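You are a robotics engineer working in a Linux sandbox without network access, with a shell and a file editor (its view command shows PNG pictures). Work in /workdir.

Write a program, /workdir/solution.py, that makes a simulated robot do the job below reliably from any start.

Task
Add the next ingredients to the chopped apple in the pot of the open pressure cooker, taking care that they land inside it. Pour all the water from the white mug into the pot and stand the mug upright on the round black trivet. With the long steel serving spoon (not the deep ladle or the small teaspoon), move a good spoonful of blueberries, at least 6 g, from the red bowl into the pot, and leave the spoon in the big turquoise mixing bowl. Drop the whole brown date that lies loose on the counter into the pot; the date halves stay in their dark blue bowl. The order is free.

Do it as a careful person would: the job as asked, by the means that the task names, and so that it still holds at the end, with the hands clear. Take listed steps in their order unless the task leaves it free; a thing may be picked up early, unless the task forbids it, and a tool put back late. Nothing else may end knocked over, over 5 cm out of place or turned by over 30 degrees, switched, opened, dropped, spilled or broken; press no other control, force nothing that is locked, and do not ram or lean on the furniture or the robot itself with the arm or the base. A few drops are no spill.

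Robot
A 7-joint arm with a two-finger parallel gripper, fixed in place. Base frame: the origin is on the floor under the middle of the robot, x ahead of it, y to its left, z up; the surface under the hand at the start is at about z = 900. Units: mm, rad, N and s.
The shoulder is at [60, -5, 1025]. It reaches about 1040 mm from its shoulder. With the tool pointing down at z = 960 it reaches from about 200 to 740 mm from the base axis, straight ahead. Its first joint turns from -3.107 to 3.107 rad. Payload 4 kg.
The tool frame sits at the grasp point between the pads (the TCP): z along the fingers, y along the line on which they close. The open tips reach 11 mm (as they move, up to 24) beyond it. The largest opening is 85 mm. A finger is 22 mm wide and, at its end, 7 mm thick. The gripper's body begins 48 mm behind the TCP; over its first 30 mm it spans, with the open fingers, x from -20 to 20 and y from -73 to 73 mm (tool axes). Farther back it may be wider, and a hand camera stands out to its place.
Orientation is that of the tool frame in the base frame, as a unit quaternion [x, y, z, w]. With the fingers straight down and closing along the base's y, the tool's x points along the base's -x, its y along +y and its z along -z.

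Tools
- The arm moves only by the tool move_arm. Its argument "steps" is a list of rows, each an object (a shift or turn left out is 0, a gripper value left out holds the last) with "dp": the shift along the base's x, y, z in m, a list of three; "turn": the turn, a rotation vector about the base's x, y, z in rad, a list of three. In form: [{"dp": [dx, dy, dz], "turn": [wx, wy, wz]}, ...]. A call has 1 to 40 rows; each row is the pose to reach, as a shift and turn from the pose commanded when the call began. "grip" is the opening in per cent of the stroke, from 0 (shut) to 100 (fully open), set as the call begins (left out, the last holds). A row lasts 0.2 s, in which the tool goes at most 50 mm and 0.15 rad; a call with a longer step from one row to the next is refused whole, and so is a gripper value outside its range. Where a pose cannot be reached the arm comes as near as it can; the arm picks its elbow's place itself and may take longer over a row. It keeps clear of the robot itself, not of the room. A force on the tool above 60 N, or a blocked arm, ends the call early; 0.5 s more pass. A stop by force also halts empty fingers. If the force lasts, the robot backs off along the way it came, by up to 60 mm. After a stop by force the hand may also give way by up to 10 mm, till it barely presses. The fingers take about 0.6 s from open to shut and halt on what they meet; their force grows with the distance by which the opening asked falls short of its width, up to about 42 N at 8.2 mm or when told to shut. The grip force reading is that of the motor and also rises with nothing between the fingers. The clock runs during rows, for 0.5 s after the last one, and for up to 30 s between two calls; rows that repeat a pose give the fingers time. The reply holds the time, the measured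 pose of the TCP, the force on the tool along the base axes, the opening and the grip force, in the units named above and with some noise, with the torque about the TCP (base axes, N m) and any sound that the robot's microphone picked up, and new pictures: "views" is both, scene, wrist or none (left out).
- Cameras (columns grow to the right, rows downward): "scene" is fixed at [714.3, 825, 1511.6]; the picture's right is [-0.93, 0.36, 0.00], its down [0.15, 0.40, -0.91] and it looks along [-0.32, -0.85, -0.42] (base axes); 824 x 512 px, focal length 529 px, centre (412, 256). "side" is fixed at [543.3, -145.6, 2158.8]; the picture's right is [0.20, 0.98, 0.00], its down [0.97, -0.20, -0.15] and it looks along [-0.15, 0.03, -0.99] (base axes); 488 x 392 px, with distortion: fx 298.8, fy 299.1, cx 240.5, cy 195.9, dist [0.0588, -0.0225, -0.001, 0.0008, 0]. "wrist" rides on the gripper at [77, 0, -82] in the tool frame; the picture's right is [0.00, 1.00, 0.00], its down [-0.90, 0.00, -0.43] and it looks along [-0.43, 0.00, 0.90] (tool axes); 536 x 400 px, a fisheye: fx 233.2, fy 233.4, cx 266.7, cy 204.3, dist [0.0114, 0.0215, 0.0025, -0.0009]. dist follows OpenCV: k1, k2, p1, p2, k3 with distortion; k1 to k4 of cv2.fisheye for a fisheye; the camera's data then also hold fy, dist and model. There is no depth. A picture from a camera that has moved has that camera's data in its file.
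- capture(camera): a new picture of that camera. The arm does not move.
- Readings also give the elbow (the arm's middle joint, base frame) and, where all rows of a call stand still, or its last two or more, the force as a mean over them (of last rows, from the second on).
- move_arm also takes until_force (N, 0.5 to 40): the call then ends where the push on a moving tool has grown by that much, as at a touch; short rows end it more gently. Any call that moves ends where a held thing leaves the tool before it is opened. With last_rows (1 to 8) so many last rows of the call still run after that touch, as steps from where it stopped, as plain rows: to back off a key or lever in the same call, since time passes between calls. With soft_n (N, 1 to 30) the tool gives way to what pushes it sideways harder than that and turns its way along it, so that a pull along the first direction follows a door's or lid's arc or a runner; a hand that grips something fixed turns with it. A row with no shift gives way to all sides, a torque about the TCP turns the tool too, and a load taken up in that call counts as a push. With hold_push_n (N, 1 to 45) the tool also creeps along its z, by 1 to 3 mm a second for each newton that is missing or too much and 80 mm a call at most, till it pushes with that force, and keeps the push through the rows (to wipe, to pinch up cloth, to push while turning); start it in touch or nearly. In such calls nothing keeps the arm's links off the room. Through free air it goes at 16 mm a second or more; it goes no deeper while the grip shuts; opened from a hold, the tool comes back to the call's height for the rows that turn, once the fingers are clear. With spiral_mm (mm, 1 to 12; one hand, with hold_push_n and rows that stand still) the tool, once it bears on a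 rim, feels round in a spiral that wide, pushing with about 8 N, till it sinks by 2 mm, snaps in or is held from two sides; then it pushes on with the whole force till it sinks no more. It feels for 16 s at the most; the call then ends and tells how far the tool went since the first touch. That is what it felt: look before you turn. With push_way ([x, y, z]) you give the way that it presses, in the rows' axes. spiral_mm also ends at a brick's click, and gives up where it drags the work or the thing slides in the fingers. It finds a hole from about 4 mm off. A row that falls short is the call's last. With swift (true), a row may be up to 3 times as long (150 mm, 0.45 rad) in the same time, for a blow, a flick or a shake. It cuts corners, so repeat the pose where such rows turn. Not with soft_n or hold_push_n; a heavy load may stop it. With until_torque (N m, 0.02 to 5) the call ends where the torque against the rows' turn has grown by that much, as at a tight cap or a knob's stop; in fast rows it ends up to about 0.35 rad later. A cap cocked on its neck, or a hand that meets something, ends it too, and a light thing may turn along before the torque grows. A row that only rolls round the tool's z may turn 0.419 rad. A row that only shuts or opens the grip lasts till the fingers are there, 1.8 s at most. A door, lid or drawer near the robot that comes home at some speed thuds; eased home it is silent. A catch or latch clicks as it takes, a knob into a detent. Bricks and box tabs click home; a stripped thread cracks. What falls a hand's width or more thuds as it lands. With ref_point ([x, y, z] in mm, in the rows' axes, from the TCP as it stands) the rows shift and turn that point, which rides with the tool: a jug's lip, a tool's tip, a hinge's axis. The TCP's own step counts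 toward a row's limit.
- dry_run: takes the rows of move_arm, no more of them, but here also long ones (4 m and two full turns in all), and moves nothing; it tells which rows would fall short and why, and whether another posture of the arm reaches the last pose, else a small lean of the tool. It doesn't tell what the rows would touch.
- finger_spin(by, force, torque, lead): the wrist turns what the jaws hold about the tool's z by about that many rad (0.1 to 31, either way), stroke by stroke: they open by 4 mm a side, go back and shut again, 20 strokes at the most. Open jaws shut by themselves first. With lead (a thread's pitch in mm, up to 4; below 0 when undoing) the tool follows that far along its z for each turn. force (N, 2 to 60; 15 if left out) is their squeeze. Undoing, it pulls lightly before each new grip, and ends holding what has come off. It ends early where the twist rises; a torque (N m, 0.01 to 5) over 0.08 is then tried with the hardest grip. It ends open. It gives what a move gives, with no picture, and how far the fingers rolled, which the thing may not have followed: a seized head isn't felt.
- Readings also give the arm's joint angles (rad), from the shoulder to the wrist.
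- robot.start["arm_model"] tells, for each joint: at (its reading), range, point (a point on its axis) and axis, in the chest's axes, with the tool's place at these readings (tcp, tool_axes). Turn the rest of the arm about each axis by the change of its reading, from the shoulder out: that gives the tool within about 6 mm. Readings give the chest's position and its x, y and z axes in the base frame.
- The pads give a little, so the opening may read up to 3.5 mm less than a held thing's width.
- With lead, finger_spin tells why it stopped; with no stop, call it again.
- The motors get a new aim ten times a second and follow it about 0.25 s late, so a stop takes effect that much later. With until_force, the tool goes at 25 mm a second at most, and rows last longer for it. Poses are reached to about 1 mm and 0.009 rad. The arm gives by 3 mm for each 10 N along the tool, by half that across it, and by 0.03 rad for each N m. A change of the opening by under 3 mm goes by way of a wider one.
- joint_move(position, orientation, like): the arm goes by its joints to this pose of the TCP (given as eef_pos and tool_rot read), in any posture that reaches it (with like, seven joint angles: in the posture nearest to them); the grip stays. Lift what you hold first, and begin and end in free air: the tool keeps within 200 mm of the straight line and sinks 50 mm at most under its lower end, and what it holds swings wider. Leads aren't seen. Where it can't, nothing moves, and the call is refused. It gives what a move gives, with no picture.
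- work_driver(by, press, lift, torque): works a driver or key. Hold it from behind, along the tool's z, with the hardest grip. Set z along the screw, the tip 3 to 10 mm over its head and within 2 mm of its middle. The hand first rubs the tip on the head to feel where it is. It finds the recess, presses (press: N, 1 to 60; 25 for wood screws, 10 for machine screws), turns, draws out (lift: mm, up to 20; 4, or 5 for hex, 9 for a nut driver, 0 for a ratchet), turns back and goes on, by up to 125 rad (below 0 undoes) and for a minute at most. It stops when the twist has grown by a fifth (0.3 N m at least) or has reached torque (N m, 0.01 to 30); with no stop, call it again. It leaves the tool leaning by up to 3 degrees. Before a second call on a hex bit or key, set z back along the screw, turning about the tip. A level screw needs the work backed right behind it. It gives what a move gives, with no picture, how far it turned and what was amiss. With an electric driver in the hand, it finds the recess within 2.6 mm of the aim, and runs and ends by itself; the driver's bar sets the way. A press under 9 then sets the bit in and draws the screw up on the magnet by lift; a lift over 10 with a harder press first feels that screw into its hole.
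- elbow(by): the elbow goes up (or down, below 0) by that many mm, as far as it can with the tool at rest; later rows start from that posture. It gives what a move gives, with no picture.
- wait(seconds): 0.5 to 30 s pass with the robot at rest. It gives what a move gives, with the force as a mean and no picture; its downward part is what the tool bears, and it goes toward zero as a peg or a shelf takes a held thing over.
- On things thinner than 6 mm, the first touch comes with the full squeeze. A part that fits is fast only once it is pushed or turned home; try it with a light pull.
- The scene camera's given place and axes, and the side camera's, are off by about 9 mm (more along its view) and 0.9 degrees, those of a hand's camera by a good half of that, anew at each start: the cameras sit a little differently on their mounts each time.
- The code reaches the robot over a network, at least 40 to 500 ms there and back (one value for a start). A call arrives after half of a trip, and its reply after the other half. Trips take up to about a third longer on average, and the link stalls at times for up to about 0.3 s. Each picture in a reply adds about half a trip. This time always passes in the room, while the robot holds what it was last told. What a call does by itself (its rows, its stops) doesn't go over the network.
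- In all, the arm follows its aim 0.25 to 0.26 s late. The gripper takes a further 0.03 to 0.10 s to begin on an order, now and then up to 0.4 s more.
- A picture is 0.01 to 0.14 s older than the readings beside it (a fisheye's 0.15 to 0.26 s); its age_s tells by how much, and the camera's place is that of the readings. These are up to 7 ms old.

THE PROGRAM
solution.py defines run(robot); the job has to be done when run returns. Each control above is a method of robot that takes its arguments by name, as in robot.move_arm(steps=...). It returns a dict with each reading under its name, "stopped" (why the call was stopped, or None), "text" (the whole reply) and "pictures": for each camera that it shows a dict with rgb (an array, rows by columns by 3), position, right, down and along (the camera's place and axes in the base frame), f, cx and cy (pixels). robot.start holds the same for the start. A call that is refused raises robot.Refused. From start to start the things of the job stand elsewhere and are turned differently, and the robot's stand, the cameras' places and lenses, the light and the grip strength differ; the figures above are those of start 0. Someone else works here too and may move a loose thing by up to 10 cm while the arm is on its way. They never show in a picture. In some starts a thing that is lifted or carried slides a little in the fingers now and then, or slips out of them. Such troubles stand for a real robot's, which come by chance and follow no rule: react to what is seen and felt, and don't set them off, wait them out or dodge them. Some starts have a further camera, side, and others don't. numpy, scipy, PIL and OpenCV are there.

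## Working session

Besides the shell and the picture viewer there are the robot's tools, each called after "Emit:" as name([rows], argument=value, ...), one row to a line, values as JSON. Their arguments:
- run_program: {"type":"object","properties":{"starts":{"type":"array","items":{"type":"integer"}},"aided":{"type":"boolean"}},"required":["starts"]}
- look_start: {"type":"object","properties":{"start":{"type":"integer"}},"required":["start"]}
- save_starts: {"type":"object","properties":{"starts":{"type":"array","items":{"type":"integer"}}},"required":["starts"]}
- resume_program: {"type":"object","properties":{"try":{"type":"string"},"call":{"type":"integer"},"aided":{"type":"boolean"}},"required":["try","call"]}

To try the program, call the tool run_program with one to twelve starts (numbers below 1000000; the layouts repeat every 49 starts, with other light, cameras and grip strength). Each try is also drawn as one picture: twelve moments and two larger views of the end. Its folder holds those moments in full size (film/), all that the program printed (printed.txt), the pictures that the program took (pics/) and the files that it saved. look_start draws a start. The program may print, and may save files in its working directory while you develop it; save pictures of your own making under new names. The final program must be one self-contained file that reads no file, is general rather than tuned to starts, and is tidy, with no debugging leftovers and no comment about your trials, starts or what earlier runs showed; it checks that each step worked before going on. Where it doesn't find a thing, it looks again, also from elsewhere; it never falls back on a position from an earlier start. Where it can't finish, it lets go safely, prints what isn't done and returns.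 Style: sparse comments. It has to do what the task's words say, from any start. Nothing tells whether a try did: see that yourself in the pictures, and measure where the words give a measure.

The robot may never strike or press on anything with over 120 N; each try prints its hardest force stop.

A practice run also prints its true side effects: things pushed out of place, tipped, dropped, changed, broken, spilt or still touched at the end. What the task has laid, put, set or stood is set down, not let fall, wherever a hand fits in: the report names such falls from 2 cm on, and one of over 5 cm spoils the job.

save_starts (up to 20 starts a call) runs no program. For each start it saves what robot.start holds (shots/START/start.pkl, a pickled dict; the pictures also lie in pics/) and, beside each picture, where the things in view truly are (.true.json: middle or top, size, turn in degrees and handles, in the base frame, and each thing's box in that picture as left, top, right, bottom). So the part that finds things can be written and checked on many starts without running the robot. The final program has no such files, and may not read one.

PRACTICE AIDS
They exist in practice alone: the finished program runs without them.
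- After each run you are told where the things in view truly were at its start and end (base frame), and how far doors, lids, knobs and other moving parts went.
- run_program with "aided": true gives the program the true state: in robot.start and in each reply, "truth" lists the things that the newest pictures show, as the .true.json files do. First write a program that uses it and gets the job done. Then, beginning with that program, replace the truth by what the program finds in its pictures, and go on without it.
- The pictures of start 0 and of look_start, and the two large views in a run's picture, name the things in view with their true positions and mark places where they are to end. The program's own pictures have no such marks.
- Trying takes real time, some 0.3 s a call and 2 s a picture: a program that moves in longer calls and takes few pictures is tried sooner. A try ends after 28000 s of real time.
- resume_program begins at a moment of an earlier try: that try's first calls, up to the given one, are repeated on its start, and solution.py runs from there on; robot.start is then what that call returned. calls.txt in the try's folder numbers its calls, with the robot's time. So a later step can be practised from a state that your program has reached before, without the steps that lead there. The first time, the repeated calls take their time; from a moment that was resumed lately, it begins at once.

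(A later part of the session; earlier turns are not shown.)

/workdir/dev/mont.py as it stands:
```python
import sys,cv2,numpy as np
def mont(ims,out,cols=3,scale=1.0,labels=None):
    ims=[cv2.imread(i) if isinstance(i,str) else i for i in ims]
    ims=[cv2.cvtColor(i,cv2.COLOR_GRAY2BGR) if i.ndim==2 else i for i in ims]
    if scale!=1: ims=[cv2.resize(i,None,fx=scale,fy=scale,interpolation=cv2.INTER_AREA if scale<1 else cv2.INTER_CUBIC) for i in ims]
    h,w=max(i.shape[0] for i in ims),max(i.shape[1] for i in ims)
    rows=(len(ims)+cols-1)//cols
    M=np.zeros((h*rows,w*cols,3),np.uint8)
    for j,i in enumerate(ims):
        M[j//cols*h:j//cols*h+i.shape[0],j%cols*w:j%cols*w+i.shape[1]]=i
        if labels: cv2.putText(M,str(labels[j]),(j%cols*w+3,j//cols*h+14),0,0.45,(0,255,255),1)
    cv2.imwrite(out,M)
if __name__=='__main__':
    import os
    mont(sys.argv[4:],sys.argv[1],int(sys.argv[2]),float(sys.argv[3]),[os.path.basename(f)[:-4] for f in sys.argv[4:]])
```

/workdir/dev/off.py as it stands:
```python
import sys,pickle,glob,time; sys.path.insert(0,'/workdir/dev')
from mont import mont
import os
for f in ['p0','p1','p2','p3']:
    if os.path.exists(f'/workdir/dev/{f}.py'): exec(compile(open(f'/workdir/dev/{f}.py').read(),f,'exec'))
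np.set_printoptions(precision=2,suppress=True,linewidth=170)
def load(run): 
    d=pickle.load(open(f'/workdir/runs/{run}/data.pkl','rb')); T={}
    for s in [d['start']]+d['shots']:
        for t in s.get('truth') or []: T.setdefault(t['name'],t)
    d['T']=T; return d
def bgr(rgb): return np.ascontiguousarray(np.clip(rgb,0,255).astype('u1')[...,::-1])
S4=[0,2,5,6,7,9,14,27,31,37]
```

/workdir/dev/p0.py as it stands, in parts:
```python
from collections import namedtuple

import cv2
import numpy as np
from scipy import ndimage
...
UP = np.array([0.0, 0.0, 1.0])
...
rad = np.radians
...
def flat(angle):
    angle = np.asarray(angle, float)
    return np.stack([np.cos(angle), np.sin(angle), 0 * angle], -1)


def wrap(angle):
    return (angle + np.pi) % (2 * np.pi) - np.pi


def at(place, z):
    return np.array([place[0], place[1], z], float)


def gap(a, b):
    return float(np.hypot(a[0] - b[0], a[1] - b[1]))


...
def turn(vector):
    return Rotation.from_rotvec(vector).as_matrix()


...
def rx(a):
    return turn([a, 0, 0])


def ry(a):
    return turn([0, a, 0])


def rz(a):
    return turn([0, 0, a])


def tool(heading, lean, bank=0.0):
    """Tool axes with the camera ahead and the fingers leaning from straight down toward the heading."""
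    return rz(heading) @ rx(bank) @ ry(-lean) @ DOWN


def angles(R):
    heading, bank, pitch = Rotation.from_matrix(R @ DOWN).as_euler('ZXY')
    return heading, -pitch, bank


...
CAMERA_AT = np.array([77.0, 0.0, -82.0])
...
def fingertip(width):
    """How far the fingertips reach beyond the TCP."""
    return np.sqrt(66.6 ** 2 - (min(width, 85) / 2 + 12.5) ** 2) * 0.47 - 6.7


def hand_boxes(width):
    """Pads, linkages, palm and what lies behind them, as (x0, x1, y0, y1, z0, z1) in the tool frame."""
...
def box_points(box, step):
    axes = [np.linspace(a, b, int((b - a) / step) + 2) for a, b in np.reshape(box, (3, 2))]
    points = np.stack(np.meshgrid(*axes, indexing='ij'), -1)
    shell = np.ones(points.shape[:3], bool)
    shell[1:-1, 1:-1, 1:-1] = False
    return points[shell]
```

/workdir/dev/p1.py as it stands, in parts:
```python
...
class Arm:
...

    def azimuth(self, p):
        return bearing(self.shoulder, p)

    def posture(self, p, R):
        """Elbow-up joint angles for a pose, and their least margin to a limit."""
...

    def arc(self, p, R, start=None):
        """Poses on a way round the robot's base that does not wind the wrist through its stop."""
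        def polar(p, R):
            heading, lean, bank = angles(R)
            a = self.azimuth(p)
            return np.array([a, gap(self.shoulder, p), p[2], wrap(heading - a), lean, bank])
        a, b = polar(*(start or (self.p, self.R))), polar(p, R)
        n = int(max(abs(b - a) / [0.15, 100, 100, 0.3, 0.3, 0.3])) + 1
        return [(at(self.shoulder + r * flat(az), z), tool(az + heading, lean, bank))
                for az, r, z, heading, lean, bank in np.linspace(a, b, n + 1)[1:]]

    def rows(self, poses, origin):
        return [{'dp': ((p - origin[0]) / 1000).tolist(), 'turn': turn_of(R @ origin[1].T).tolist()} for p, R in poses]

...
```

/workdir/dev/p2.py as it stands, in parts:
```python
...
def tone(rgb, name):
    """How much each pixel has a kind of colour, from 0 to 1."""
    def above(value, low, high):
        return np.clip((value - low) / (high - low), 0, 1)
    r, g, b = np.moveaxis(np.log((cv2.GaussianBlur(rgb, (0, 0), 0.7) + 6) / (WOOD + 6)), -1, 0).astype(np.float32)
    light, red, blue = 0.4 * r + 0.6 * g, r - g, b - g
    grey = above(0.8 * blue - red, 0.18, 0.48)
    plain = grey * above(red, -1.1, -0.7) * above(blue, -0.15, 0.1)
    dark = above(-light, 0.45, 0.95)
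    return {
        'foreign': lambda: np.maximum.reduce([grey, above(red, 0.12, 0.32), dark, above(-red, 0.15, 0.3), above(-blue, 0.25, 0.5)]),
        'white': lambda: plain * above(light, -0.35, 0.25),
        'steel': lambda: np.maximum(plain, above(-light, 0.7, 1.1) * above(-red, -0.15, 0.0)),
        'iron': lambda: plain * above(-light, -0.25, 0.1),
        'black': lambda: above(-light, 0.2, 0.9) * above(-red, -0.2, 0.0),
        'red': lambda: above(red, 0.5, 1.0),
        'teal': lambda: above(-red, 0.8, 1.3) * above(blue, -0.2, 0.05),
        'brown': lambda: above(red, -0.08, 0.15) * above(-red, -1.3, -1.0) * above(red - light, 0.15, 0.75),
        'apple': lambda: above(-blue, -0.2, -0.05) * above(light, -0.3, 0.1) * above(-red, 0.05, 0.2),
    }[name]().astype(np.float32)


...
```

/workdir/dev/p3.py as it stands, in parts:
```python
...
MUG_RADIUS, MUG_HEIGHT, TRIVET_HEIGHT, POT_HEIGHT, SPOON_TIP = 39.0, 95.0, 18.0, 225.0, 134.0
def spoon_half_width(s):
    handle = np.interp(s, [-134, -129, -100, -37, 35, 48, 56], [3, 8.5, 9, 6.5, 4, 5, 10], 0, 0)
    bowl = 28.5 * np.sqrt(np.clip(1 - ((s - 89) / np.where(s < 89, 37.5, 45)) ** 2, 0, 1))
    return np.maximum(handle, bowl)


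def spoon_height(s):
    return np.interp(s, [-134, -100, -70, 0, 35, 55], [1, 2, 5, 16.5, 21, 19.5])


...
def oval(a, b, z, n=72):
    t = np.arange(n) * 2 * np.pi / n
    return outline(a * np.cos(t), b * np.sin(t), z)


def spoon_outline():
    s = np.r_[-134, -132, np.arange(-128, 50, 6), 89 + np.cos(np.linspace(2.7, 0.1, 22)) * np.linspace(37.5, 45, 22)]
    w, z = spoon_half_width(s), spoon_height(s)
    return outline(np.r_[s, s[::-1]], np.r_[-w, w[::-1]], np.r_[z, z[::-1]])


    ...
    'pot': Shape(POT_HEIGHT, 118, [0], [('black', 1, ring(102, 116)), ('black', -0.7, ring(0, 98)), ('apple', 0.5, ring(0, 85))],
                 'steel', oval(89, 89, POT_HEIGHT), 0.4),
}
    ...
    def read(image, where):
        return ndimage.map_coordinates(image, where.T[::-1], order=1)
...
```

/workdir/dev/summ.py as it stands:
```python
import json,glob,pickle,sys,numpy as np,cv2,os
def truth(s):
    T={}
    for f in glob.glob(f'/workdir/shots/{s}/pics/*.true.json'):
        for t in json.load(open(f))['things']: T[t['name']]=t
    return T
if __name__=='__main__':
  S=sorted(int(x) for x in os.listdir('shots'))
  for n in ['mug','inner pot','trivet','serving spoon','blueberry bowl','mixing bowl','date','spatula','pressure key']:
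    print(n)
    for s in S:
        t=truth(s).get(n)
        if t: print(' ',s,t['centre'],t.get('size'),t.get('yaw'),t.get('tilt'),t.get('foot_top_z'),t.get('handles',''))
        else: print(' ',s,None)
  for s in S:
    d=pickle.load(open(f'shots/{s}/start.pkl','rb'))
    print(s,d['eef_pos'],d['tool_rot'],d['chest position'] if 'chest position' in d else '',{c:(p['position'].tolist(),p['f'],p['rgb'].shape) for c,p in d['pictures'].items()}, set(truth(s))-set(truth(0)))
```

View /workdir/v/a.png

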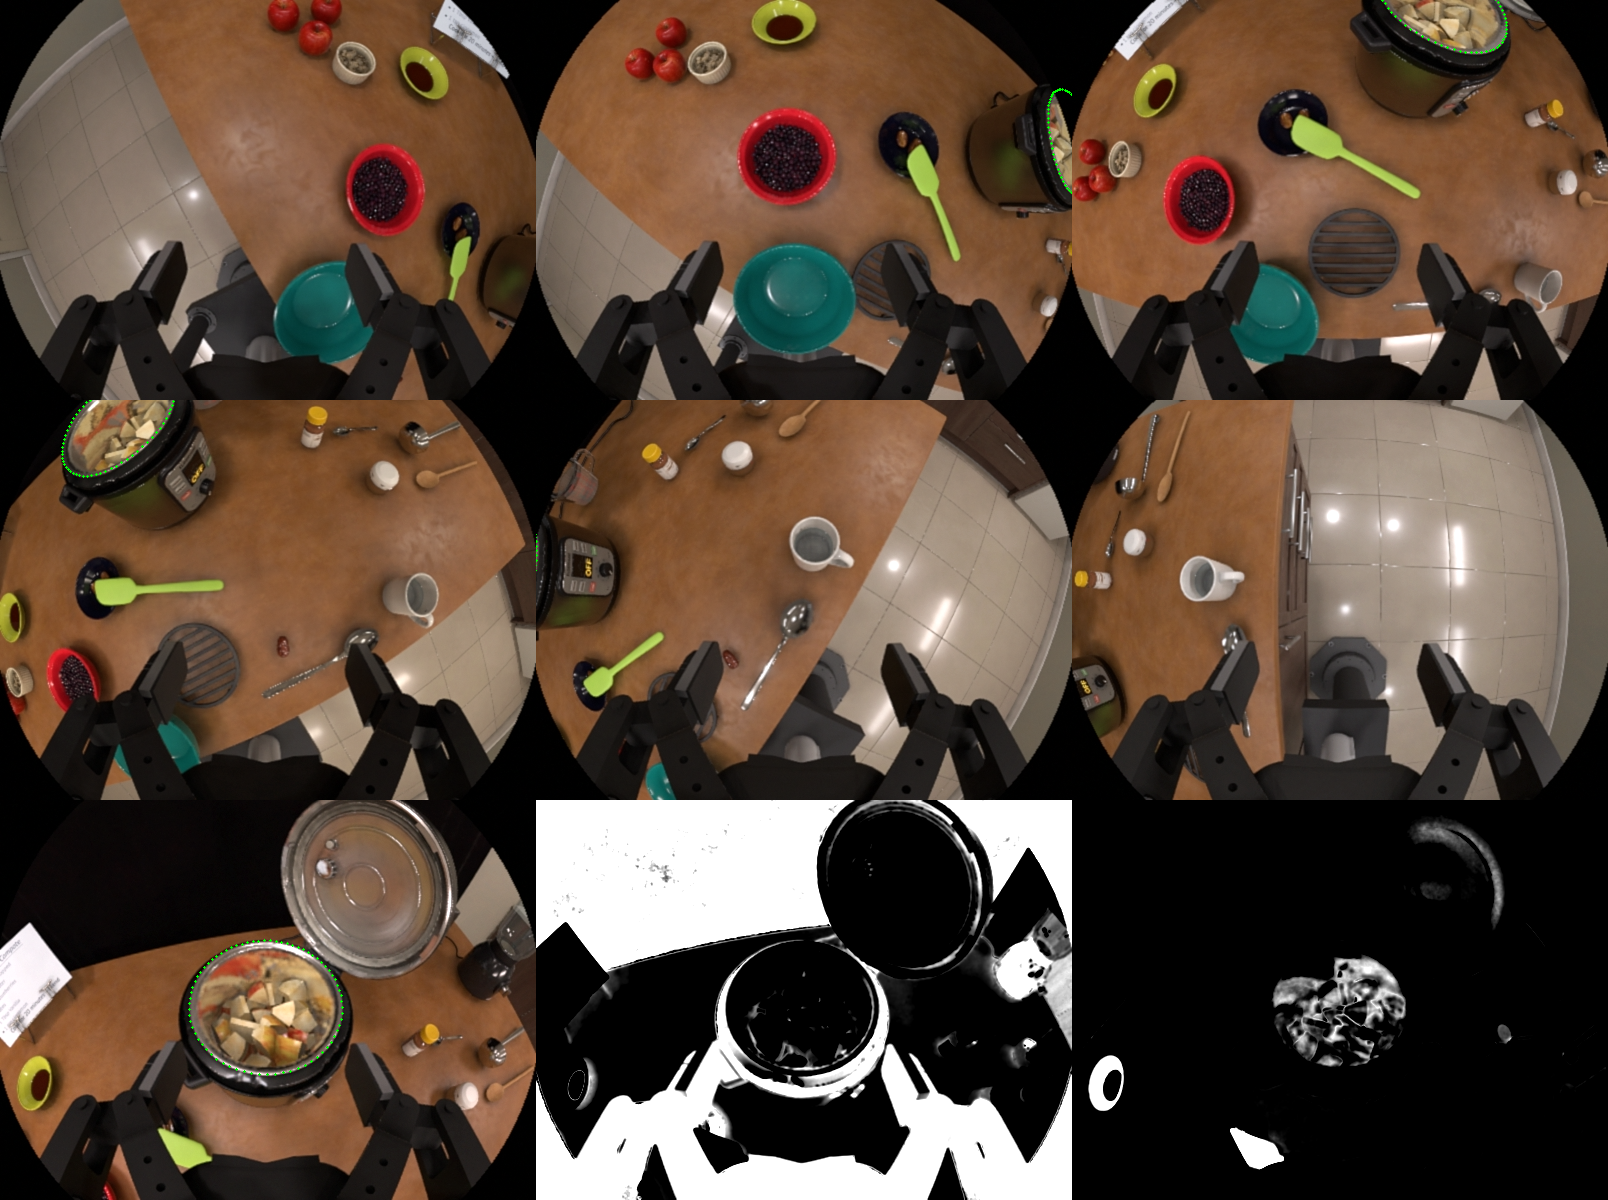

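```bash
cd /workdir; python3 - <<'E'
import re
s=open('dev/p3.py').read()
s=s.replace("""                 'steel', oval(89, 89, POT_HEIGHT), 0.4),""","""                 'light', oval(99, 99, POT_HEIGHT), 0.35),""")
open('dev/p3.py','w').write(s)
s=open('dev/p2.py').read()
s=s.replace("""    dark = above(-light, 0.45, 0.95)
""","""    dark = above(-light, 0.45, 0.95)
    black = above(-light, 0.2, 0.9) * above(-red, -0.2, 0.0)
""").replace("""        'black': lambda: above(-light, 0.2, 0.9) * above(-red, -0.2, 0.0),
""","""        'black': lambda: black,
        'light': lambda: 1 - black,
""")
open('dev/p2.py','w').write(s)
E
cat > dev/c8.py <<'E'
exec(open('/workdir/dev/off.py').read())
from summ import truth
class Rb: pass
for s in range(39):
    rb=Rb(); rb.start=pickle.load(open(f'shots/{s}/start.pkl','rb')); A=Arm(rb); T=truth(s)
    if s==0: print(A.limits.T,A.links)
    o=f'{s:2d} '
    for n in ['inner pot','mug','serving spoon','date','trivet','blueberry bowl','mixing bowl']:
        if n not in T: o+=' | --'; continue
        t=T[n]; az=A.azimuth(t['centre'])
        o+=' | %s %4d %3d'%(n[:3],np.degrees(az),gap(A.shoulder,t['centre']))
        if n in('inner pot','mug','serving spoon'): o+=' y%4d'%np.degrees(wrap(rad(t['yaw'])-az))
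    print(o, int(A.shoulder[2]))
E
python3 dev/c8.py
```

```text
[[-3.05 -2.2  -3.05  0.03 -3.05 -2.04 -3.05]
 [ 3.05  2.2   3.05  2.53  3.05  2.04  3.05]] [420.81 314.47 309.5 ]
 0  | inn  -11 737 y -45 | mug  -63 526 y-111 | ser  -49 326 y -40 | dat  -35 349 | tri   -5 331 | blu   33 517 | mix   32 260 1024
 1  | inn  -11 737 y -45 | mug  -48 575 y  88 | ser  -57 347 y 149 | dat  -31 330 | tri   -5 331 | blu   35 559 | mix   32 260 1024
 2  | inn  -11 786 y -45 | mug  -54 700 y  -1 | ser  -51 334 y -38 | dat  -16 264 | tri   -4 381 | blu   22 506 | mix   27 304 1025
 3  | inn  -11 737 y -45 | mug  -44 523 y-134 | ser  -57 382 y -25 | dat  -34 438 | tri   -5 331 | blu   24 461 | mix   32 260 1024
 4  | inn  -10 786 y -46 | mug  -45 592 y 154 | ser  -48 369 y 119 | dat  -38 454 | tri   -4 381 | blu   29 592 | mix   27 304 1024
 5  | inn   -7 778 y -49 | mug  -30 525 y -16 | ser  -45 393 y 144 | dat   -1 226 | tri    2 380 | blu   27 527 | mix   35 330 1024
 6  | inn  -58 813 y -43 | mug  -90 588 y -78 | ser  -91 403 y -43 | dat  -79 469 | tri  -55 403 | blu  -28 509 | mix  -26 303 1024
 7  | inn  -11 737 y -45 | mug  -55 547 y  61 | ser  -62 378 y -37 | dat  -35 356 | tri   -5 331 | blu   24 461 | mix   32 260 1024
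 8  | inn  -11 737 y -45 | mug  -62 534 y  15 | ser  -56 307 y -21 | dat  -34 381 | tri   -5 331 | blu   24 460 | mix   32 260 1024
 9  | inn   -7 728 y -49 | mug  -62 538 y -74 | ser  -44 332 y 118 | dat  -13 187 | tri    3 330 | blu   29 483 | mix   40 290 1025
10  | inn  -14 797 y -42 | mug  -58 657 y  20 | ser  -48 522 y-119 | dat  -45 320 | tri  -11 388 | blu   16 490 | mix   18 284 1024
11  | inn  -11 737 y -45 | mug  -52 566 y -48 | ser  -49 326 y -40 | dat  -28 433 | tri   -5 331 | blu   24 460 | mix   32 260 1024
12  | inn   -7 728 y -49 | mug  -33 451 y  49 | ser  -54 314 y 129 | dat  -28 330 | tri    0 247 | blu   36 577 | mix   47 324 1024
13  | inn  -15 749 y -41 | mug  -40 502 y-139 | ser  -62 445 y -23 | dat  -57 532 | tri  -13 339 | blu   18 442 | mix   22 237 1024
14  | inn  -15 749 y -41 | mug  -45 329 y-126 | ser  -65 538 y 123 | dat  -41 486 | tri  -13 339 | blu   18 442 | mix   22 237 1024
15  | inn  -11 737 y -45 | mug  -61 580 y 123 | ser  -49 326 y -40 | dat  -29 428 | tri   -5 331 | blu   24 461 | mix   32 260 1024
16  | inn   -7 729 y -49 | mug  -53 579 y 114 | ser  -44 317 y 124 | dat   -1 179 | tri    3 330 | blu   29 483 | mix   40 290 1024
17  | inn  -11 737 y -45 | mug  -53 590 y  75 | ser  -65 461 y 135 | dat  -35 366 | tri   -5 331 | blu   24 460 | mix   32 260 1024
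18  | inn   -7 728 y -49 | mug  -45 523 y  -5 | ser  -55 320 y 165 | dat  -31 382 | tri    3 330 | blu   29 483 | mix   40 290 1024
19  | inn  -10 786 y -46 | mug  -62 588 y -33 | ser  -45 434 y 142 | dat  -31 477 | tri   -4 381 | blu   22 507 | mix   27 304 1024
20  | inn  -11 737 y -45 | mug  -56 583 y  -2 | ser  -58 380 y 143 | dat  -30 369 | tri   -5 331 | blu   24 460 | mix   32 260 1024
21  | inn  -15 749 y -41 | mug  -60 705 y -22 | ser  -60 423 y 150 | dat  -40 455 | tri  -13 339 | blu   27 501 | mix   22 237 1024
22  | inn  -11 737 y -45 | mug  -54 651 y-173 | ser  -49 250 y -48 | dat  -40 378 | tri   -5 331 | blu   31 542 | mix   32 260 1024
23  | inn  -11 737 y -45 | mug  -60 631 y  24 | ser  -48 252 y -32 | dat  -33 479 | tri   -5 331 | blu   24 460 | mix   32 260 1024
24  | inn  -11 737 y -45 | mug  -59 575 y  85 | ser  -56 344 y -25 | dat  -45 465 | tri   -5 331 | blu   24 460 | mix   32 260 1024
25  | inn   -7 729 y -49 | mug  -55 573 y-139 | ser  -56 346 y 150 | dat  -30 326 | tri    3 330 | blu   37 552 | mix   40 290 1024
26  | inn  -11 737 y -45 | mug  -57 642 y  85 | ser  -49 326 y -40 | dat  -46 496 | tri   -5 331 | blu   24 461 | mix   32 260 1024
27  | inn  -11 737 y -45 | mug  -57 673 y-122 | ser  -56 435 y 169 | dat  -11 168 | tri   -5 331 | blu   24 460 | mix   32 260 1024
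28  | inn  -11 737 y -45 | mug  -56 626 y-157 | ser  -47 254 y -45 | dat  -36 401 | tri   -5 331 | blu   30 559 | mix   32 260 1025
29  | inn  -11 737 y -45 | mug  -49 491 y 144 | ser  -49 326 y -40 | dat  -41 381 | tri   -5 331 | blu   33 527 | mix   32 260 1024
30  | inn  -11 786 y -45 | mug  -33 495 y-157 | ser  -56 466 y 123 | dat  -40 323 | tri   -4 381 | blu   21 506 | mix   27 304 1024
31  | inn   -7 728 y -49 | mug  -62 500 y -23 | ser  -35 324 y-147 | dat  -42 387 | tri    3 330 | blu   29 483 | mix   40 290 1024
32  | inn   -7 728 y -49 | mug  -55 522 y -10 | ser  -45 367 y-128 | dat  -39 260 | tri    3 330 | blu   29 483 | mix   40 290 1024
33  | inn  -11 737 y -45 | mug  -52 574 y-150 | ser  -49 326 y -40 | dat  -35 481 | tri   -5 331 | blu   24 461 | mix   32 260 1024
34  | inn  -11 737 y -45 | mug  -65 546 y -44 | ser  -51 401 y-149 | dat   -9 188 | tri   -5 331 | blu   24 460 | mix   32 260 1024
35  | inn  -11 737 y -45 | mug  -56 591 y 163 | ser  -46 385 y-134 | dat  -38 339 | tri   -5 331 | blu   24 460 | mix   32 260 1024
36  | inn  -14 797 y -42 | mug  -54 702 y -62 | ser  -58 461 y 158 | dat  -33 501 | tri  -11 388 | blu   16 490 | mix   18 284 1024
37  | inn  -15 749 y -41 | mug  -54 557 y  65 | ser  -67 468 y 166 | dat  -42 421 | tri  -23 308 | blu   18 442 | mix   22 237 1024
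38  | inn  -11 737 y -45 | mug  -53 578 y 149 | ser  -59 347 y 145 | dat  -36 368 | tri   -5 331 | blu   24 460 | mix   32 260 1025
```

```bash
cd /workdir; python3 - <<'E'
s=open('dev/p0.py').read()
s=s.replace('''def tool(heading''','''def compose(a, b):
    return a[0] + a[1] @ b[0], a[1] @ b[1]


def inverse(pose):
    return -pose[1].T @ pose[0], pose[1].T


def shifted(pose, by):
    return pose[0] + by, pose[1]


def pinned(point, to, R):
    """The pose with these axes that has a point of its own at a place."""
    return to - R @ point, R


def tool(heading''')
s=s.replace('''    return points[shell]
''','''    return points[shell]


@lru_cache
def hand_points(width):
    return np.vstack([box_points(box, 16) for box in hand_boxes(width) + [(-20, 20, -40, 40, -57, -48)]])
''')
s=s.replace("from collections import namedtuple\n","from collections import namedtuple\nfrom functools import lru_cache\nfrom itertools import product\n")
open('dev/p0.py','w').write(s)
s=open('dev/p1.py').read()
a=s.index("    def arc("); b=s.index("    def rows(")
s=s[:a]+'''    def arc(self, start, end):
        """Poses on a way round the robot's base that does not wind the wrist through its stop."""
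        def polar(p, R):
            heading, lean, bank = angles(R)
            a = self.azimuth(p)
            return np.array([a, gap(self.shoulder, p), p[2], wrap(heading - a), lean, bank])
        a, b = polar(*start), polar(*end)
        n = int(max(abs(b - a) / [0.1, 50, 50, 0.25, 0.25, 0.25])) + 1
        return [(at(self.shoulder + r * flat(az), z), tool(az + heading, lean, bank))
                for az, r, z, heading, lean, bank in np.linspace(a, b, n + 1)[1:]]

'''+s[b:]
s=s.replace('''    def azimuth(self, p):''','''    @property
    def pose(self):
        return self.p, self.R

    def azimuth(self, p):''')
open('dev/p1.py','w').write(s)
E
cat > dev/p4.py <<'E'


# ---------------------------------------------------------------- planning

# Each thing as upright tubes in its own frame: x, y, inner radius, outer radius, height.
TUBES = {
    'mug': [(0, 0, 0, 40, 95), (50, 0, 0, 9, 88), (68, 0, 0, 9, 88)],
    'date': [(-9, 0, 0, 13, 19), (9, 0, 0, 13, 19)],
    'spoon': [(s, 0, 0, spoon_half_width(s) + 3, spoon_height(s) + 2) for s in range(-126, 120, 18)],
    'trivet': [(0, 0, 0, 90, TRIVET_HEIGHT)],
    'red bowl': [(0, 0, 76, 88, 55), (0, 0, 0, 80, 26)],
    'mixing bowl': [(0, 0, 94, 106, 86), (0, 0, 80, 106, 40)],
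    'pot': [(0, 0, 88, 137, POT_HEIGHT + 2), (0, 0, 0, 155, 190), (-130, 0, 0, 40, 220)]
    + [(163, y, 0, 35, 335 + np.sqrt(121 ** 2 - (1.2 * y) ** 2)) for y in range(-100, 101, 25)],
}
BODIES = {
    'date': np.vstack([oval(21, 12, z, 10)[0] for z in (0, 19)]),
    'spoon': np.vstack([spoon_outline()[0][::2], oval(26, 17, 4, 12)[0] + [90, 0, 0], [[92, 0, 0]]]),
    'mug': np.vstack([oval(39, 39, z, 16)[0] for z in (0, 32, 64, 95)] + [box_points((48, 77, -7, 7, 12, 87), 20)]),
}
Load = namedtuple('Load', 'name grip')
Plan = namedtuple('Plan', 'cost poses load', defaults=[None])


def frame(place):
    return place.p, rz(place.yaw)


def load_points(load):
    """A held thing's surface in the tool frame; its grip is the tool's pose in the thing's frame."""
    return (BODIES[load.name] - load.grip[0]) @ load.grip[1]


def low_grip(x, height, width, heading, lean):
    """A grip on something flat, with the pads just off the counter."""
    z = 2.5 + fingertip(width) * np.cos(lean) + 11 * np.sin(lean)
    return at([x, 0] - (z - height) * np.tan(lean) * flat(heading)[:2], z), tool(heading, lean)


class Room:
    """Where things stand, and which ways of doing a step keep the hand clear of them."""

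    def __init__(self, arm):
        self.arm, self.table, self.places, self.clutter = arm, 900.0, {}, []

    def tubes(self, skip):
        tubes = self.clutter + [(*self.arm.shoulder[:2], 0, 60, 250)]
        for name, place in self.places.items():
            if name not in skip:
                tubes += [(*(place.p + rz(place.yaw) @ at(tube, 0))[:2], *tube[2:]) for tube in TUBES[name]]
        return np.array(tubes)

    def clearance(self, points, tubes, enough):
        points = points[points[:, 2].argsort()] - [0, 0, self.table]
        outside = np.maximum(points[:, :2].min(0) - tubes[:, :2], tubes[:, :2] - points[:, :2].max(0)).max(1)
        for x, y, inner, outer, top in tubes[(outside < tubes[:, 3] + enough) & (tubes[:, 4] + enough > points[0, 2])]:
            low = points[:np.searchsorted(points[:, 2], top + enough)]
            r = np.hypot(low[:, 0] - x, low[:, 1] - y)
            side = np.maximum(np.maximum(inner - r, r - outer), 0)
            enough = np.hypot(side, np.maximum(low[:, 2] - top, 0)).min(initial=enough)
        return enough

    def choose(self, plans, width, skip=(), enough=15.0, load_skips=(), then=None):
        """The plan that does best on its own cost, on clearance and on joint travel; None if none is safe."""
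        tubes, load_tubes = self.tubes(skip), self.tubes((*skip, *load_skips))
        best = Plan(np.inf, None)
        for plan in sorted(plans, key=lambda plan: plan.cost):
            if plan.cost >= best.cost:
                break
            margin = min(self.arm.posture(*pose)[1] for pose in plan.poses)
            cost = plan.cost + 50 * max(0.3 - margin, 0)
            if margin < 0.03 or cost >= best.cost:
                continue
            room = self.clearance(np.vstack([p + hand_points(width) @ R.T for p, R in plan.poses]), tubes, enough)
            if plan.load and room > 3:
                body = load_points(plan.load)
                room = self.clearance(np.vstack([p + body @ R.T for p, R in plan.poses]), load_tubes, room)
            cost += 30 * (1 - room / enough)
            if room > 3 and cost < best.cost:
                cost += then(plan) if then else 0
                best = plan._replace(cost=cost) if cost < best.cost else best
        return best if best.poses else None

    def headings(self, name, step=15):
        """Headings at a thing, with a small cost for turning away from the radial one."""
        radial = self.arm.azimuth(self.places[name].p)
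        return [(radial + rad(a), abs(a) / 30) for a in range(-165, 166, step)]

    def route(self, end, load):
        """A way to a pose: up, in toward the base if need be, round, out and down."""
        def moved(pose, z, radius=np.inf):
            r = min(gap(self.arm.shoulder, pose[0]), radius)
            return at(self.arm.shoulder + r * flat(self.arm.azimuth(pose[0])), z), pose[1]
        plans, start = [], self.arm.pose
        for (i, height), (j, radius) in product(enumerate((60, 150, 220, 300, 380)), enumerate((np.inf, 540, 450, 380))):
            a, b = (max(pose[0][2], self.table + height) for pose in (start, end))
            stops = [moved(start, a), moved(start, a, radius), moved(end, b, radius), moved(end, b)]
            poses = stops[:1] + [pose for pair in zip(stops, stops[1:]) for pose in self.arm.arc(*pair)]
            plans.append(Plan(0.5 * i + 0.4 * j, poses, load))
        plan = self.choose(plans, round(self.arm.width), [load.name] if load else [], enough=35)
        return plan and plan.poses + [end]

    def viewpoint(self, name, load):
        """A pose that shows a thing whole, clear of the fingers and of what they hold."""
        shape, plans = SHAPES[name], []
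        target = self.places[name].p + shape.z * UP
        sight = turn([0, -0.3 if load is None else 0.2, 0]) @ [0, 0, 1]
        for (heading, cost), lean, more in product(self.headings(name, 30), (15, 35, 55), (0, 60, 120)):
            R = rz(heading) @ load.grip[1] if load else tool(heading, rad(lean))
            R = rz(heading - angles(R)[0]) @ R
            p = target - R @ (CAMERA_AT + sight * (200 + 0.6 * shape.size + more))
            plans.append(Plan(cost + lean / 20 + more / 30, [(p, R)], load))
        return self.choose(plans, round(self.arm.width), [load.name] if load else [], enough=40)

    # Each plan below starts at a pose from which the camera sees its thing, and which is free from above.

    def take_date(self):
        plans = []
        for side, skew, lean in product((0, 180), (0, -15, 15, -30, 30), (0, 15, 30)):
            grip = low_grip(0, 10, 23, rad(side + skew), rad(lean))
            pose = compose(frame(self.places['date']), grip)
            turned = abs(wrap(angles(pose[1])[0] - self.arm.azimuth(pose[0])))
            plans.append(Plan(abs(skew) / 4 + lean / 8 + turned, [shifted(pose, z * UP) for z in (70, 35, 0)]))
        return self.choose(plans, DATE_OPENING, ['date'])

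    def drop_date(self, load):
        plans = []
        for (heading, cost), lean, z in product(self.headings('pot'), (35, 45, 55, 65), (235, 250, 270)):
            pose = pinned(np.array([0, 0, 15.0]), self.places['pot'].p + z * UP, tool(heading, rad(lean)))
            before = shifted(pose, 110 * UP - 110 * flat(heading))
            plans.append(Plan(cost + z / 8 + lean / 20, [before, shifted(pose, 40 * UP - 30 * flat(heading)), pose], load))
        return self.choose(plans, DATE_OPENING, ['date'])

    def take_spoon(self):
        plans = []
        for lean, skew in product((35, 25, 15), (0, -8, 8)):
            pose = compose(frame(self.places['spoon']), low_grip(5, 17, 9, rad(skew), rad(lean)))
            plans.append(Plan((35 - lean) / 2 + abs(skew), [shifted(pose, z * UP) for z in (80, 40, 0)]))
        return self.choose(plans, SPOON_OPENING, ['spoon'])

    def spoon_poses(self, load, name, heading, steps, point=(SPOON_TIP, 0, 19.5)):
        """Tool poses for steps of the spoon's tip: how far ahead of a thing's middle, how high, pitch and roll."""
        return [compose(pinned(np.array(point), self.places[name].p + x * flat(heading) + z * UP,
                               rz(heading) @ ry(rad(pitch)) @ rx(rad(roll))), load.grip) for x, z, pitch, roll in steps]

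    def scoop(self, load):
        steps = [(x, z, pitch, 0) for x, z, pitch in SCOOP]
        plans = [Plan(cost, self.spoon_poses(load, 'red bowl', heading, steps), load) for heading, cost in self.headings('red bowl')]
        return self.choose(plans, 10, ['spoon', 'red bowl'])

    def tip_spoon(self, load):
        plans = []
        for (heading, cost), side, pitch, z in product(self.headings('pot'), (-1, 1), (30, 15), (240, 255, 275)):
            steps = [(-120, 330, 0, 0), (0, 290, 0, 0), (0, z + 20, 0, 0)]
            steps += [(0, z + 20 * max(1 - 2 * f, 0), pitch * min(2 * f, 1), side * 105 * f) for f in np.linspace(0.2, 1, 5)]
            plans.append(Plan(cost + z / 5 - pitch / 10, self.spoon_poses(load, 'pot', heading, steps, (90, 0, 15)), load))
        return self.choose(plans, 10, ['spoon'])

    def lay_spoon(self, load):
        plans = []
        steps = [(30, 150, 15, 0), (45, 70, LAY_PITCH, 0), (50, 32, LAY_PITCH, 0), (50, 6, LAY_PITCH, 0)]
        for heading, cost in self.headings('mixing bowl'):
            end = self.places['mixing bowl'].p - 190 * flat(heading)
            crowding = max(200 - gap(end, self.places['trivet'].p), 0) / 10
            plans.append(Plan(cost + crowding, self.spoon_poses(load, 'mixing bowl', heading, steps), load))
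        return self.choose(plans, SPOON_OPENING, ['spoon', 'mixing bowl'])

    def take_mug(self):
        """The pads go on the mug's body, with its handle beyond them or under the palm."""
        mug, plans = frame(self.places['mug']), []
        grips = [(a, lean, 71, abs(a) / 15 + abs(lean - 45) / 5) for a in range(-54, 55, 9) for lean in (35, 45, 55)]
        grips += [(180 + a, 40, 78, 6 + abs(a) / 10) for a in range(-20, 21, 10)]
        for a, lean, z, cost in grips:
            pose = compose(mug, (at(-2 * flat(rad(a)), z), tool(rad(a), rad(lean))))
            back = -flat(angles(pose[1])[0])
            turned = abs(wrap(angles(pose[1])[0] - self.arm.azimuth(pose[0])))
            plans.append(Plan(cost + 2 * turned, [shifted(pose, d * back + z * UP) for d, z in ((60, 50), (45, 10), (20, 0), (0, 0))]))

        def rest(plan):
            load = Load('mug', compose(inverse(mug), plan.poses[-1]))
            pour, stand = self.pour(load), self.stand_mug(load)
            return 0.3 * (pour.cost + stand.cost) if pour and stand else np.inf
        return self.choose(plans, 85, ['mug'], then=rest)

    def pour(self, load):
        plans, ahead = [], angles(load.grip[1])[0]
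        for (heading, cost), side, z in product(self.headings('pot')[6:-6], (-60, -80, -45, 60, 80), (265, 285, 305)):
            lip = ahead + rad(side)
            if abs(wrap(lip)) < rad(55):
                continue
            way = heading + rad(side)
            spot = self.places['pot'].p - 10 * flat(way)
            poses = [compose(pinned(at(MUG_RADIUS * flat(lip), MUG_HEIGHT), spot + np.interp(tilt, [0, 40, 70], [350, z + 30, z]) * UP,
                                    rz(way) @ ry(rad(tilt)) @ rz(-lip)), load.grip) for tilt in range(0, 121, 20)]
            plans.append(Plan(cost + (z - 265) / 4 + abs(abs(side) - 60) / 10, [shifted(poses[0], -150 * flat(heading))] + poses, load))
        return self.choose(plans, 78, ['mug'])

    def stand_mug(self, load):
        plans, ahead = [], angles(load.grip[1])[0]
        for heading, cost in self.headings('trivet'):
            pose = compose((self.places['trivet'].p + TRIVET_HEIGHT * UP, rz(heading - ahead)), load.grip)
            steps = ((110, 120), (0, 70), (0, 12), (0, 0), (45, 10), (60, 90))
            plans.append(Plan(cost, [shifted(pose, z * UP - d * flat(heading)) for d, z in steps], load))
        return self.choose(plans, 85, ['mug', 'trivet'], enough=25)


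DATE_OPENING, SPOON_OPENING, LAY_PITCH = 52, 34, 33
SCOOP = [(10, 120, 15), (-22, 45, 55), (-22, 9, 55), (10, 10, 44), (42, 12, 33), (54, 19, 26), (62, 33, 19), (67, 51, 13),
         (60, 80, 10), (45, 95, 0)]
E
sed -i "s/\['p0','p1','p2','p3'\]/['p0','p1','p2','p3','p4']/" dev/off.py
cat > dev/c9.py <<'E'
exec(open('/workdir/dev/off.py').read())
from summ import truth
class Rb: pass
NAMES={'mug':'mug','spoon':'serving spoon','date':'date','trivet':'trivet','mixing bowl':'mixing bowl','red bowl':'blueberry bowl','pot':'inner pot'}
def room(s):
    rb=Rb(); rb.start=pickle.load(open(f'shots/{s}/start.pkl','rb')); A=Arm(rb); T=truth(s); R=Room(A)
    for n,tn in NAMES.items():
        t=T[tn]; R.places[n]=Place(at(t['centre'],900)-(19*flat(rad(t['yaw'])) if n=='mug' else 0),rad(t['yaw']),1)
    return R
def d(R,plan,i=-1):
    if not plan: return '     NONE      '
    p,Q=plan.poses[i]; h,l,b=np.degrees(angles(Q))
    return 'c%4.1f h%4d l%3d'%(plan.cost,np.degrees(wrap(rad(h)-R.arm.azimuth(p))),l)
if __name__=='__main__':
  for s in range(39):
    R=room(s); t0=time.time(); o=f'{s:2d}'
    def L(n,pl): return Load(n,compose(inverse(frame(R.places[n])),pl.poses[-1]))
    a=R.take_date(); o+=' D '+d(R,a)
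    if a: o+='|'+d(R,R.drop_date(L('date',a)))
    del R.places['date']
    a=R.take_spoon(); o+=' S '+d(R,a)
    if a: l=L('spoon',a); o+='|'+d(R,R.scoop(l))[:11]+'|'+d(R,R.tip_spoon(l),2)[:11]+'|'+d(R,R.lay_spoon(l))[:11]
    del R.places['spoon']
    a=R.take_mug(); o+=' M '+d(R,a)
    if a: l=L('mug',a); o+=' a%4d|'%np.degrees(angles(l.grip[1])[0])+d(R,R.pour(l),1)[:11]+'|'+d(R,R.stand_mug(l))[:11]
    print(o,'%.0fs'%(time.time()-t0))
E
time python3 dev/c9.py
```

```text
 0 D c 0.2 h   9 l  0|c31.1 h   0 l 35 S c10.0 h -39 l 15|c 2.5 h -84|     NONE  |c 1.0 h -37 M c10.4 h -86 l 45 a  27|c16.6 h  18|c 2.0 h  70 3s
 1 D c 0.2 h  13 l  0|c31.1 h   0 l 35 S c 4.9 h 149 l 34|c 2.0 h -68|c52.5 h -17|c 1.0 h -38 M c 7.3 h  81 l 45 a  -9|c11.0 h -33|c 2.0 h  70 3s
 2 D c 8.9 h  78 l  0|c31.1 h   0 l 34 S c10.0 h -38 l 25|c 2.0 h -69|     NONE  |c 0.5 h -18 M c 5.1 h   7 l 55 a   9|c 5.5 h  18|c 2.0 h  68 3s
 3 D c 1.9 h 107 l  0|c31.1 h   0 l 34 S c 6.7 h -25 l 24|c 2.0 h -70|c53.4 h -33|c 1.0 h -37 M c12.7 h -81 l 45 a  54|c18.9 h  18|c 2.0 h  70 2s
 4 D c 0.0 h  -2 l  0|c31.1 h   0 l 35 S c 0.0 h 119 l 35|c 2.5 h -83|c53.0 h -33|c 0.5 h -18 M      NONE       1s
 5 D c 4.8 h -13 l  0|c31.1 h   0 l 34 S c 3.2 h 144 l 35|c 1.5 h  52|c53.0 h -33|c 0.0 h   0 M c 6.8 h -35 l 54 a -18|c 6.0 h -33|c 2.0 h  68 4s
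 6 D c 2.0 h 114 l  0|c31.6 h   0 l 45 S c 0.0 h -43 l 35|c 1.5 h -53|     NONE  |c 0.5 h -18 M c 9.0 h -80 l 55 a   0|c12.0 h  -3|c 2.0 h  68 2s
 7 D c 0.5 h  25 l  0|c31.1 h   0 l 35 S c 5.0 h -37 l 24|c 2.0 h -70|c53.5 h  33|c 1.0 h -37 M c 6.0 h  63 l 45 a   0|c10.5 h  18|c 2.0 h  70 4s
 8 D c 0.6 h -31 l  0|c31.1 h   0 l 34 S c14.2 h -21 l 15|c 2.5 h -85|     NONE  |c 1.0 h -37 M c 5.2 h  25 l 45 a   9|c10.5 h  18|c 2.0 h  70 3s
 9 D c 9.0 h   5 l  0|c31.1 h   0 l 34 S c 0.0 h 119 l 35|c 1.0 h  36|c52.5 h -17|c 0.5 h -18 M c 6.4 h -76 l 45 a   0|c10.5 h  18|c 2.0 h  70 3s
10 D c 0.3 h -15 l  0|c31.1 h   0 l 35 S c 5.0 h-119 l 25|c 2.0 h -69|     NONE  |c 0.5 h -18 M c 5.1 h  21 l 55 a   0|c 6.0 h -33|c 2.0 h  68 3s
11 D c 0.7 h -39 l  0|c31.1 h   0 l 35 S c10.0 h -39 l 15|c 2.5 h -85|     NONE  |c 1.0 h -37 M c 5.5 h -49 l 45 a   0|c10.5 h  18|c 2.0 h  70 3s
12 D c 3.7 h-107 l 14|c31.1 h   0 l 35 S c 0.0 h 129 l 34|c 2.5 h -84|c52.5 h -17|c 0.5 h -18 M c 6.7 h  51 l 45 a   0|c10.5 h  18|c 6.0 h -89 3s
13 D c 3.8 h -30 l  0|c31.1 h   0 l 34 S c 1.3 h -23 l 35|c 1.5 h -54|c52.5 h -17|c 2.0 h -57 M c22.9 h -86 l 45 a  53|c13.8 h  18|c 2.0 h  69 2s
14 D c 0.9 h -52 l  0|c31.1 h   0 l 35 S c 7.8 h 123 l 25|c 1.5 h -54|     NONE  |c 1.0 h -38 M c10.1 h-102 l 45 a  26|c13.8 h  18|c 2.0 h  69 3s
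15 D c 0.6 h -32 l  0|c31.1 h   0 l 34 S c10.0 h -39 l 15|c 2.5 h -85|     NONE  |c 1.0 h -37 M c 9.7 h  80 l 45 a -45|c11.0 h -33|c 2.0 h  70 2s
16 D c 7.7 h 109 l 29|c31.1 h   0 l 35 S c 0.0 h 124 l 34|c 1.0 h  36|c52.5 h -17|c 0.5 h -18 M c 9.1 h  80 l 45 a -36|c11.0 h -33|c 2.0 h  70 3s
17 D c 0.8 h -43 l  0|c31.1 h   0 l 34 S c 5.0 h 135 l 25|c 2.0 h -70|c53.3 h -33|c 1.0 h -37 M c 6.4 h  77 l 45 a   0|c10.5 h  18|c 2.0 h  70 4s
18 D c 1.0 h  55 l  0|c31.1 h   0 l 35 S c12.7 h 165 l 35|c 1.0 h  36|c52.5 h -17|c 0.5 h -18 M c 6.8 h -32 l 45 a -27|c11.0 h -33|c 2.0 h  70 5s
19 D c 1.3 h  77 l  0|c31.1 h   0 l 35 S c 5.0 h 142 l 25|c 2.0 h -69|     NONE  |c 0.5 h -18 M c 5.5 h -34 l 55 a   0|c 5.5 h  18|c 2.0 h  68 4s
20 D c 1.5 h -87 l  0|c31.1 h   0 l 34 S c 1.7 h 143 l 34|c 1.0 h  36|c52.5 h -17|c 1.0 h -38 M c 3.8 h  -2 l 45 a   0|c10.5 h  18|c 2.0 h  70 2s
21 D c 0.0 h   1 l  0|c31.1 h   0 l 34 S c 6.7 h 150 l 25|c 2.0 h -69|     NONE  |c 1.0 h -38 M c 4.7 h -23 l 45 a   0|c11.0 h -33|c 2.0 h  69 4s
22 D c 0.3 h  19 l  0|c31.1 h   0 l 34 S c16.4 h -49 l 24|c 2.5 h -84|c53.3 h -33|c 1.0 h -37 M      NONE       1s
23 D c 0.7 h -38 l  0|c31.1 h   0 l 35 S c19.5 h -31 l 14|c 2.5 h -85|     NONE  |c 1.0 h -37 M c 4.6 h  25 l 45 a   0|c10.5 h  18|c 2.0 h  70 4s
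24 D c 1.0 h  59 l  0|c31.1 h   0 l 35 S c10.0 h -25 l 14|c 2.5 h -85|     NONE  |c 1.0 h -37 M c 6.8 h  87 l 45 a   0|c10.5 h  18|c 2.0 h  70 3s
25 D c 0.7 h -39 l  0|c31.1 h   0 l 35 S c 5.4 h 150 l 35|c 2.0 h -68|c52.5 h -17|c 0.5 h -18 M c14.8 h -87 l 44 a  53|c25.3 h -11|c 2.0 h  70 2s
26 D c 0.1 h   3 l  0|c31.1 h   0 l 34 S c10.0 h -39 l 15|c 2.5 h -85|     NONE  |c 1.0 h -37 M c 7.2 h  78 l 45 a  -8|c11.0 h -33|c 2.0 h  70 3s
27 D c 9.6 h 151 l 15|c31.1 h   0 l 35 S c13.2 h 169 l 35|c 1.0 h  36|c52.5 h -17|c 1.0 h -38 M c12.3 h -70 l 45 a  53|c18.9 h  18|c 2.0 h  70 2s
28 D c 0.6 h -34 l  0|c31.1 h   0 l 35 S c16.8 h -45 l 24|c 2.5 h -84|c53.2 h -33|c 1.0 h -37 M      NONE       2s
29 D c 2.4 h -30 l 15|c31.1 h   0 l 34 S c10.0 h -39 l 15|c 2.5 h -84|     NONE  |c 1.0 h -37 M c12.3 h  92 l 45 a -54|c11.0 h -33|c 7.2 h  70 2s
30 D c 1.4 h  78 l  0|c31.1 h   0 l 35 S c 2.5 h 124 l 35|c 1.5 h  53|c53.0 h -33|c 0.5 h -18 M      NONE       1s
31 D c 1.2 h  71 l  0|c31.1 h   0 l 34 S c 4.7 h-147 l 35|c 1.0 h  36|c52.5 h -17|c 0.5 h -18 M c 5.7 h -33 l 45 a  -9|c11.0 h -33|c 2.0 h  70 3s
32 D c 1.3 h  45 l  0|c31.1 h   0 l 34 S c 0.0 h-129 l 35|c 1.0 h  36|c52.5 h -17|c 0.5 h -18 M c 6.1 h -29 l 45 a -18|c11.0 h -33|c 2.0 h  70 4s
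33 D c 0.3 h -15 l  0|c31.1 h   0 l 34 S c10.0 h -39 l 15|c 2.5 h -85|     NONE  |c 1.0 h -37 M c25.5 h -97 l 45 a  54|c18.9 h  18|c 2.0 h  70 1s
34 D c 6.1 h 111 l 29|c31.1 h   0 l 35 S c 5.5 h-150 l 34|c 1.0 h  36|c52.5 h -17|c 1.0 h -38 M c 5.4 h -45 l 45 a   0|c10.5 h  18|c 2.0 h  70 3s
35 D c 0.9 h -51 l  0|c31.1 h   0 l 35 S c 0.0 h-134 l 34|c 1.0 h  36|c52.5 h -17|c 1.0 h -38 M      NONE       1s
36 D c 0.6 h  32 l  0|c31.1 h   0 l 34 S c10.6 h 158 l 24|c 2.0 h -69|     NONE  |c 0.5 h -18 M c 6.6 h -63 l 54 a   0|c 6.0 h -33|c 2.0 h  68 4s
37 D c 1.1 h -62 l  0|c31.1 h   0 l 34 S c15.6 h 166 l 24|c 1.5 h -54|     NONE  |c 1.0 h -38 M c 6.6 h  67 l 45 a   0|c11.0 h -33|c 3.1 h -70 5s
38 D c 0.1 h  -4 l  0|c31.1 h   0 l 35 S c 3.0 h 145 l 35|c 1.0 h  36|c52.5 h -17|c 1.0 h -38 M c24.4 h  96 l 45 a -54|c11.0 h -33|c 7.2 h  70 2s
real	1m52.610s
user	1m42.345s
sys	0m0.182s
```

```bash
cd /workdir; cat > dev/c10.py <<'E'
exec(open('/workdir/dev/c9.py').read().split("if __name__")[0])
R=room(4)
for a,lean,z,side in [(180,40,78,-60),(180,45,78,-60),(0,45,71,-60),(0,55,71,-60),(0,45,71,60),(0,45,71,-80)]:
  load=Load('mug',(at(-2*flat(rad(a)),z),tool(rad(a),rad(lean))))
  print('pour',a,lean,side,R.pour(load) and R.pour(load).cost,R.stand_mug(load) and R.stand_mug(load).cost)
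  for dh in (-30,0,30):
    heading=R.arm.azimuth(R.places['pot'].p)+rad(dh); lip=rad(a+side); way=heading+rad(side); spot=R.places['pot'].p-10*flat(way); zz=265
    poses=[compose(pinned(at(39*flat(lip),95),spot+np.interp(t,[0,40,70],[350,zz+30,zz])*UP,rz(way)@ry(rad(t))@rz(-lip)),load.grip) for t in range(0,121,20)]
    tb=R.tubes(['mug'])
    print('  ',dh,'margin',np.array([R.arm.posture(*p)[1] for p in poses]),'hand',[round(R.clearance(p+hand_points(78)@Q.T,tb,40)) for p,Q in poses],'mug',[round(R.clearance(p+load_points(load)@Q.T,tb,40)) for p,Q in poses])
E
python3 dev/c10.py
```

```text
pour 180 40 -60 None 1.5
   -30 margin [-1.   -1.   -1.   -1.    0.46  0.62  0.65] hand [40, 40, 40, 40, 36, 23, 0] mug [28, 18, 5, 1, 22, 40, 40]
   0 margin [ 0.41 -1.   -1.   -1.   -1.   -1.   -1.  ] hand [40, 40, 40, 30, 2, 0, 0] mug [28, 18, 5, 1, 22, 40, 40]
   30 margin [-1. -1. -1. -1. -1. -1. -1.] hand [40, 40, 37, 0, 0, 0, 0] mug [28, 18, 5, 1, 22, 40, 40]
pour 180 45 -60 28.543014331425184 2.0
   -30 margin [-1.   -1.   -1.    0.47  0.63  0.74  0.73] hand [40, 40, 40, 40, 37, 30, 0] mug [28, 18, 5, 1, 22, 40, 40]
   0 margin [ 0.67 -1.   -1.   -1.   -1.   -1.   -1.  ] hand [40, 40, 40, 40, 11, 0, 0] mug [28, 18, 5, 1, 22, 40, 40]
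   30 margin [ 0.56 -1.   -1.   -1.   -1.   -1.   -1.  ] hand [40, 40, 40, 0, 0, 0, 0] mug [28, 18, 5, 1, 22, 40, 40]
pour 0 45 -60 24.834631005227394 2.0
   -30 margin [-1.   -1.    0.28  0.5   0.64  0.76  0.73] hand [40, 40, 40, 39, 34, 32, 0] mug [28, 18, 2, 1, 18, 40, 40]
   0 margin [ 0.71  0.34 -1.   -1.   -1.   -1.   -1.  ] hand [40, 40, 40, 39, 18, 0, 0] mug [28, 18, 2, 1, 18, 40, 40]
   30 margin [ 0.6 -1.  -1.  -1.  -1.  -1.  -1. ] hand [40, 40, 40, 5, 0, 0, 0] mug [28, 18, 2, 1, 18, 40, 40]
pour 0 55 -60 5.5 2.0
   -30 margin [0.57 0.58 0.67 0.77 0.86 0.93 0.91] hand [40, 40, 40, 35, 32, 36, 6] mug [28, 18, 2, 1, 18, 40, 40]
   0 margin [ 1.04  0.82  0.57 -1.   -1.   -1.   -1.  ] hand [40, 40, 40, 35, 32, 3, 0] mug [28, 18, 2, 1, 18, 40, 40]
   30 margin [ 0.93  0.45 -1.   -1.   -1.   -1.   -1.  ] hand [40, 40, 40, 16, 0, 0, 0] mug [28, 18, 2, 1, 18, 40, 40]
pour 0 45 60 24.834631005227394 2.0
   -30 margin [ 0.6 -1.  -1.  -1.  -1.  -1.  -1. ] hand [40, 40, 40, 39, 34, 32, 0] mug [28, 18, 2, 1, 18, 40, 40]
   0 margin [ 0.71  0.34 -1.   -1.   -1.   -1.   -1.  ] hand [40, 40, 40, 39, 34, 32, 0] mug [28, 18, 2, 1, 18, 36, 39]
   30 margin [-1.   -1.    0.28  0.5   0.64  0.76  0.73] hand [26, 32, 40, 39, 34, 32, 0] mug [28, 18, 2, 1, 14, 16, 23]
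pour 0 45 -80 24.834631005227394 2.0
   -30 margin [-1.    0.37  0.8   1.08  1.22  0.92  0.61] hand [40, 40, 40, 38, 25, 9, 0] mug [28, 18, 6, 1, 22, 40, 40]
   0 margin [0.6  0.59 0.63 0.68 0.73 0.7  0.62] hand [40, 40, 40, 38, 25, 9, 0] mug [28, 18, 6, 1, 22, 40, 40]
   30 margin [ 0.53 -1.   -1.   -1.   -1.   -1.   -1.  ] hand [40, 40, 40, 15, 0, 0, 0] mug [28, 18, 6, 1, 22, 40, 40]
```

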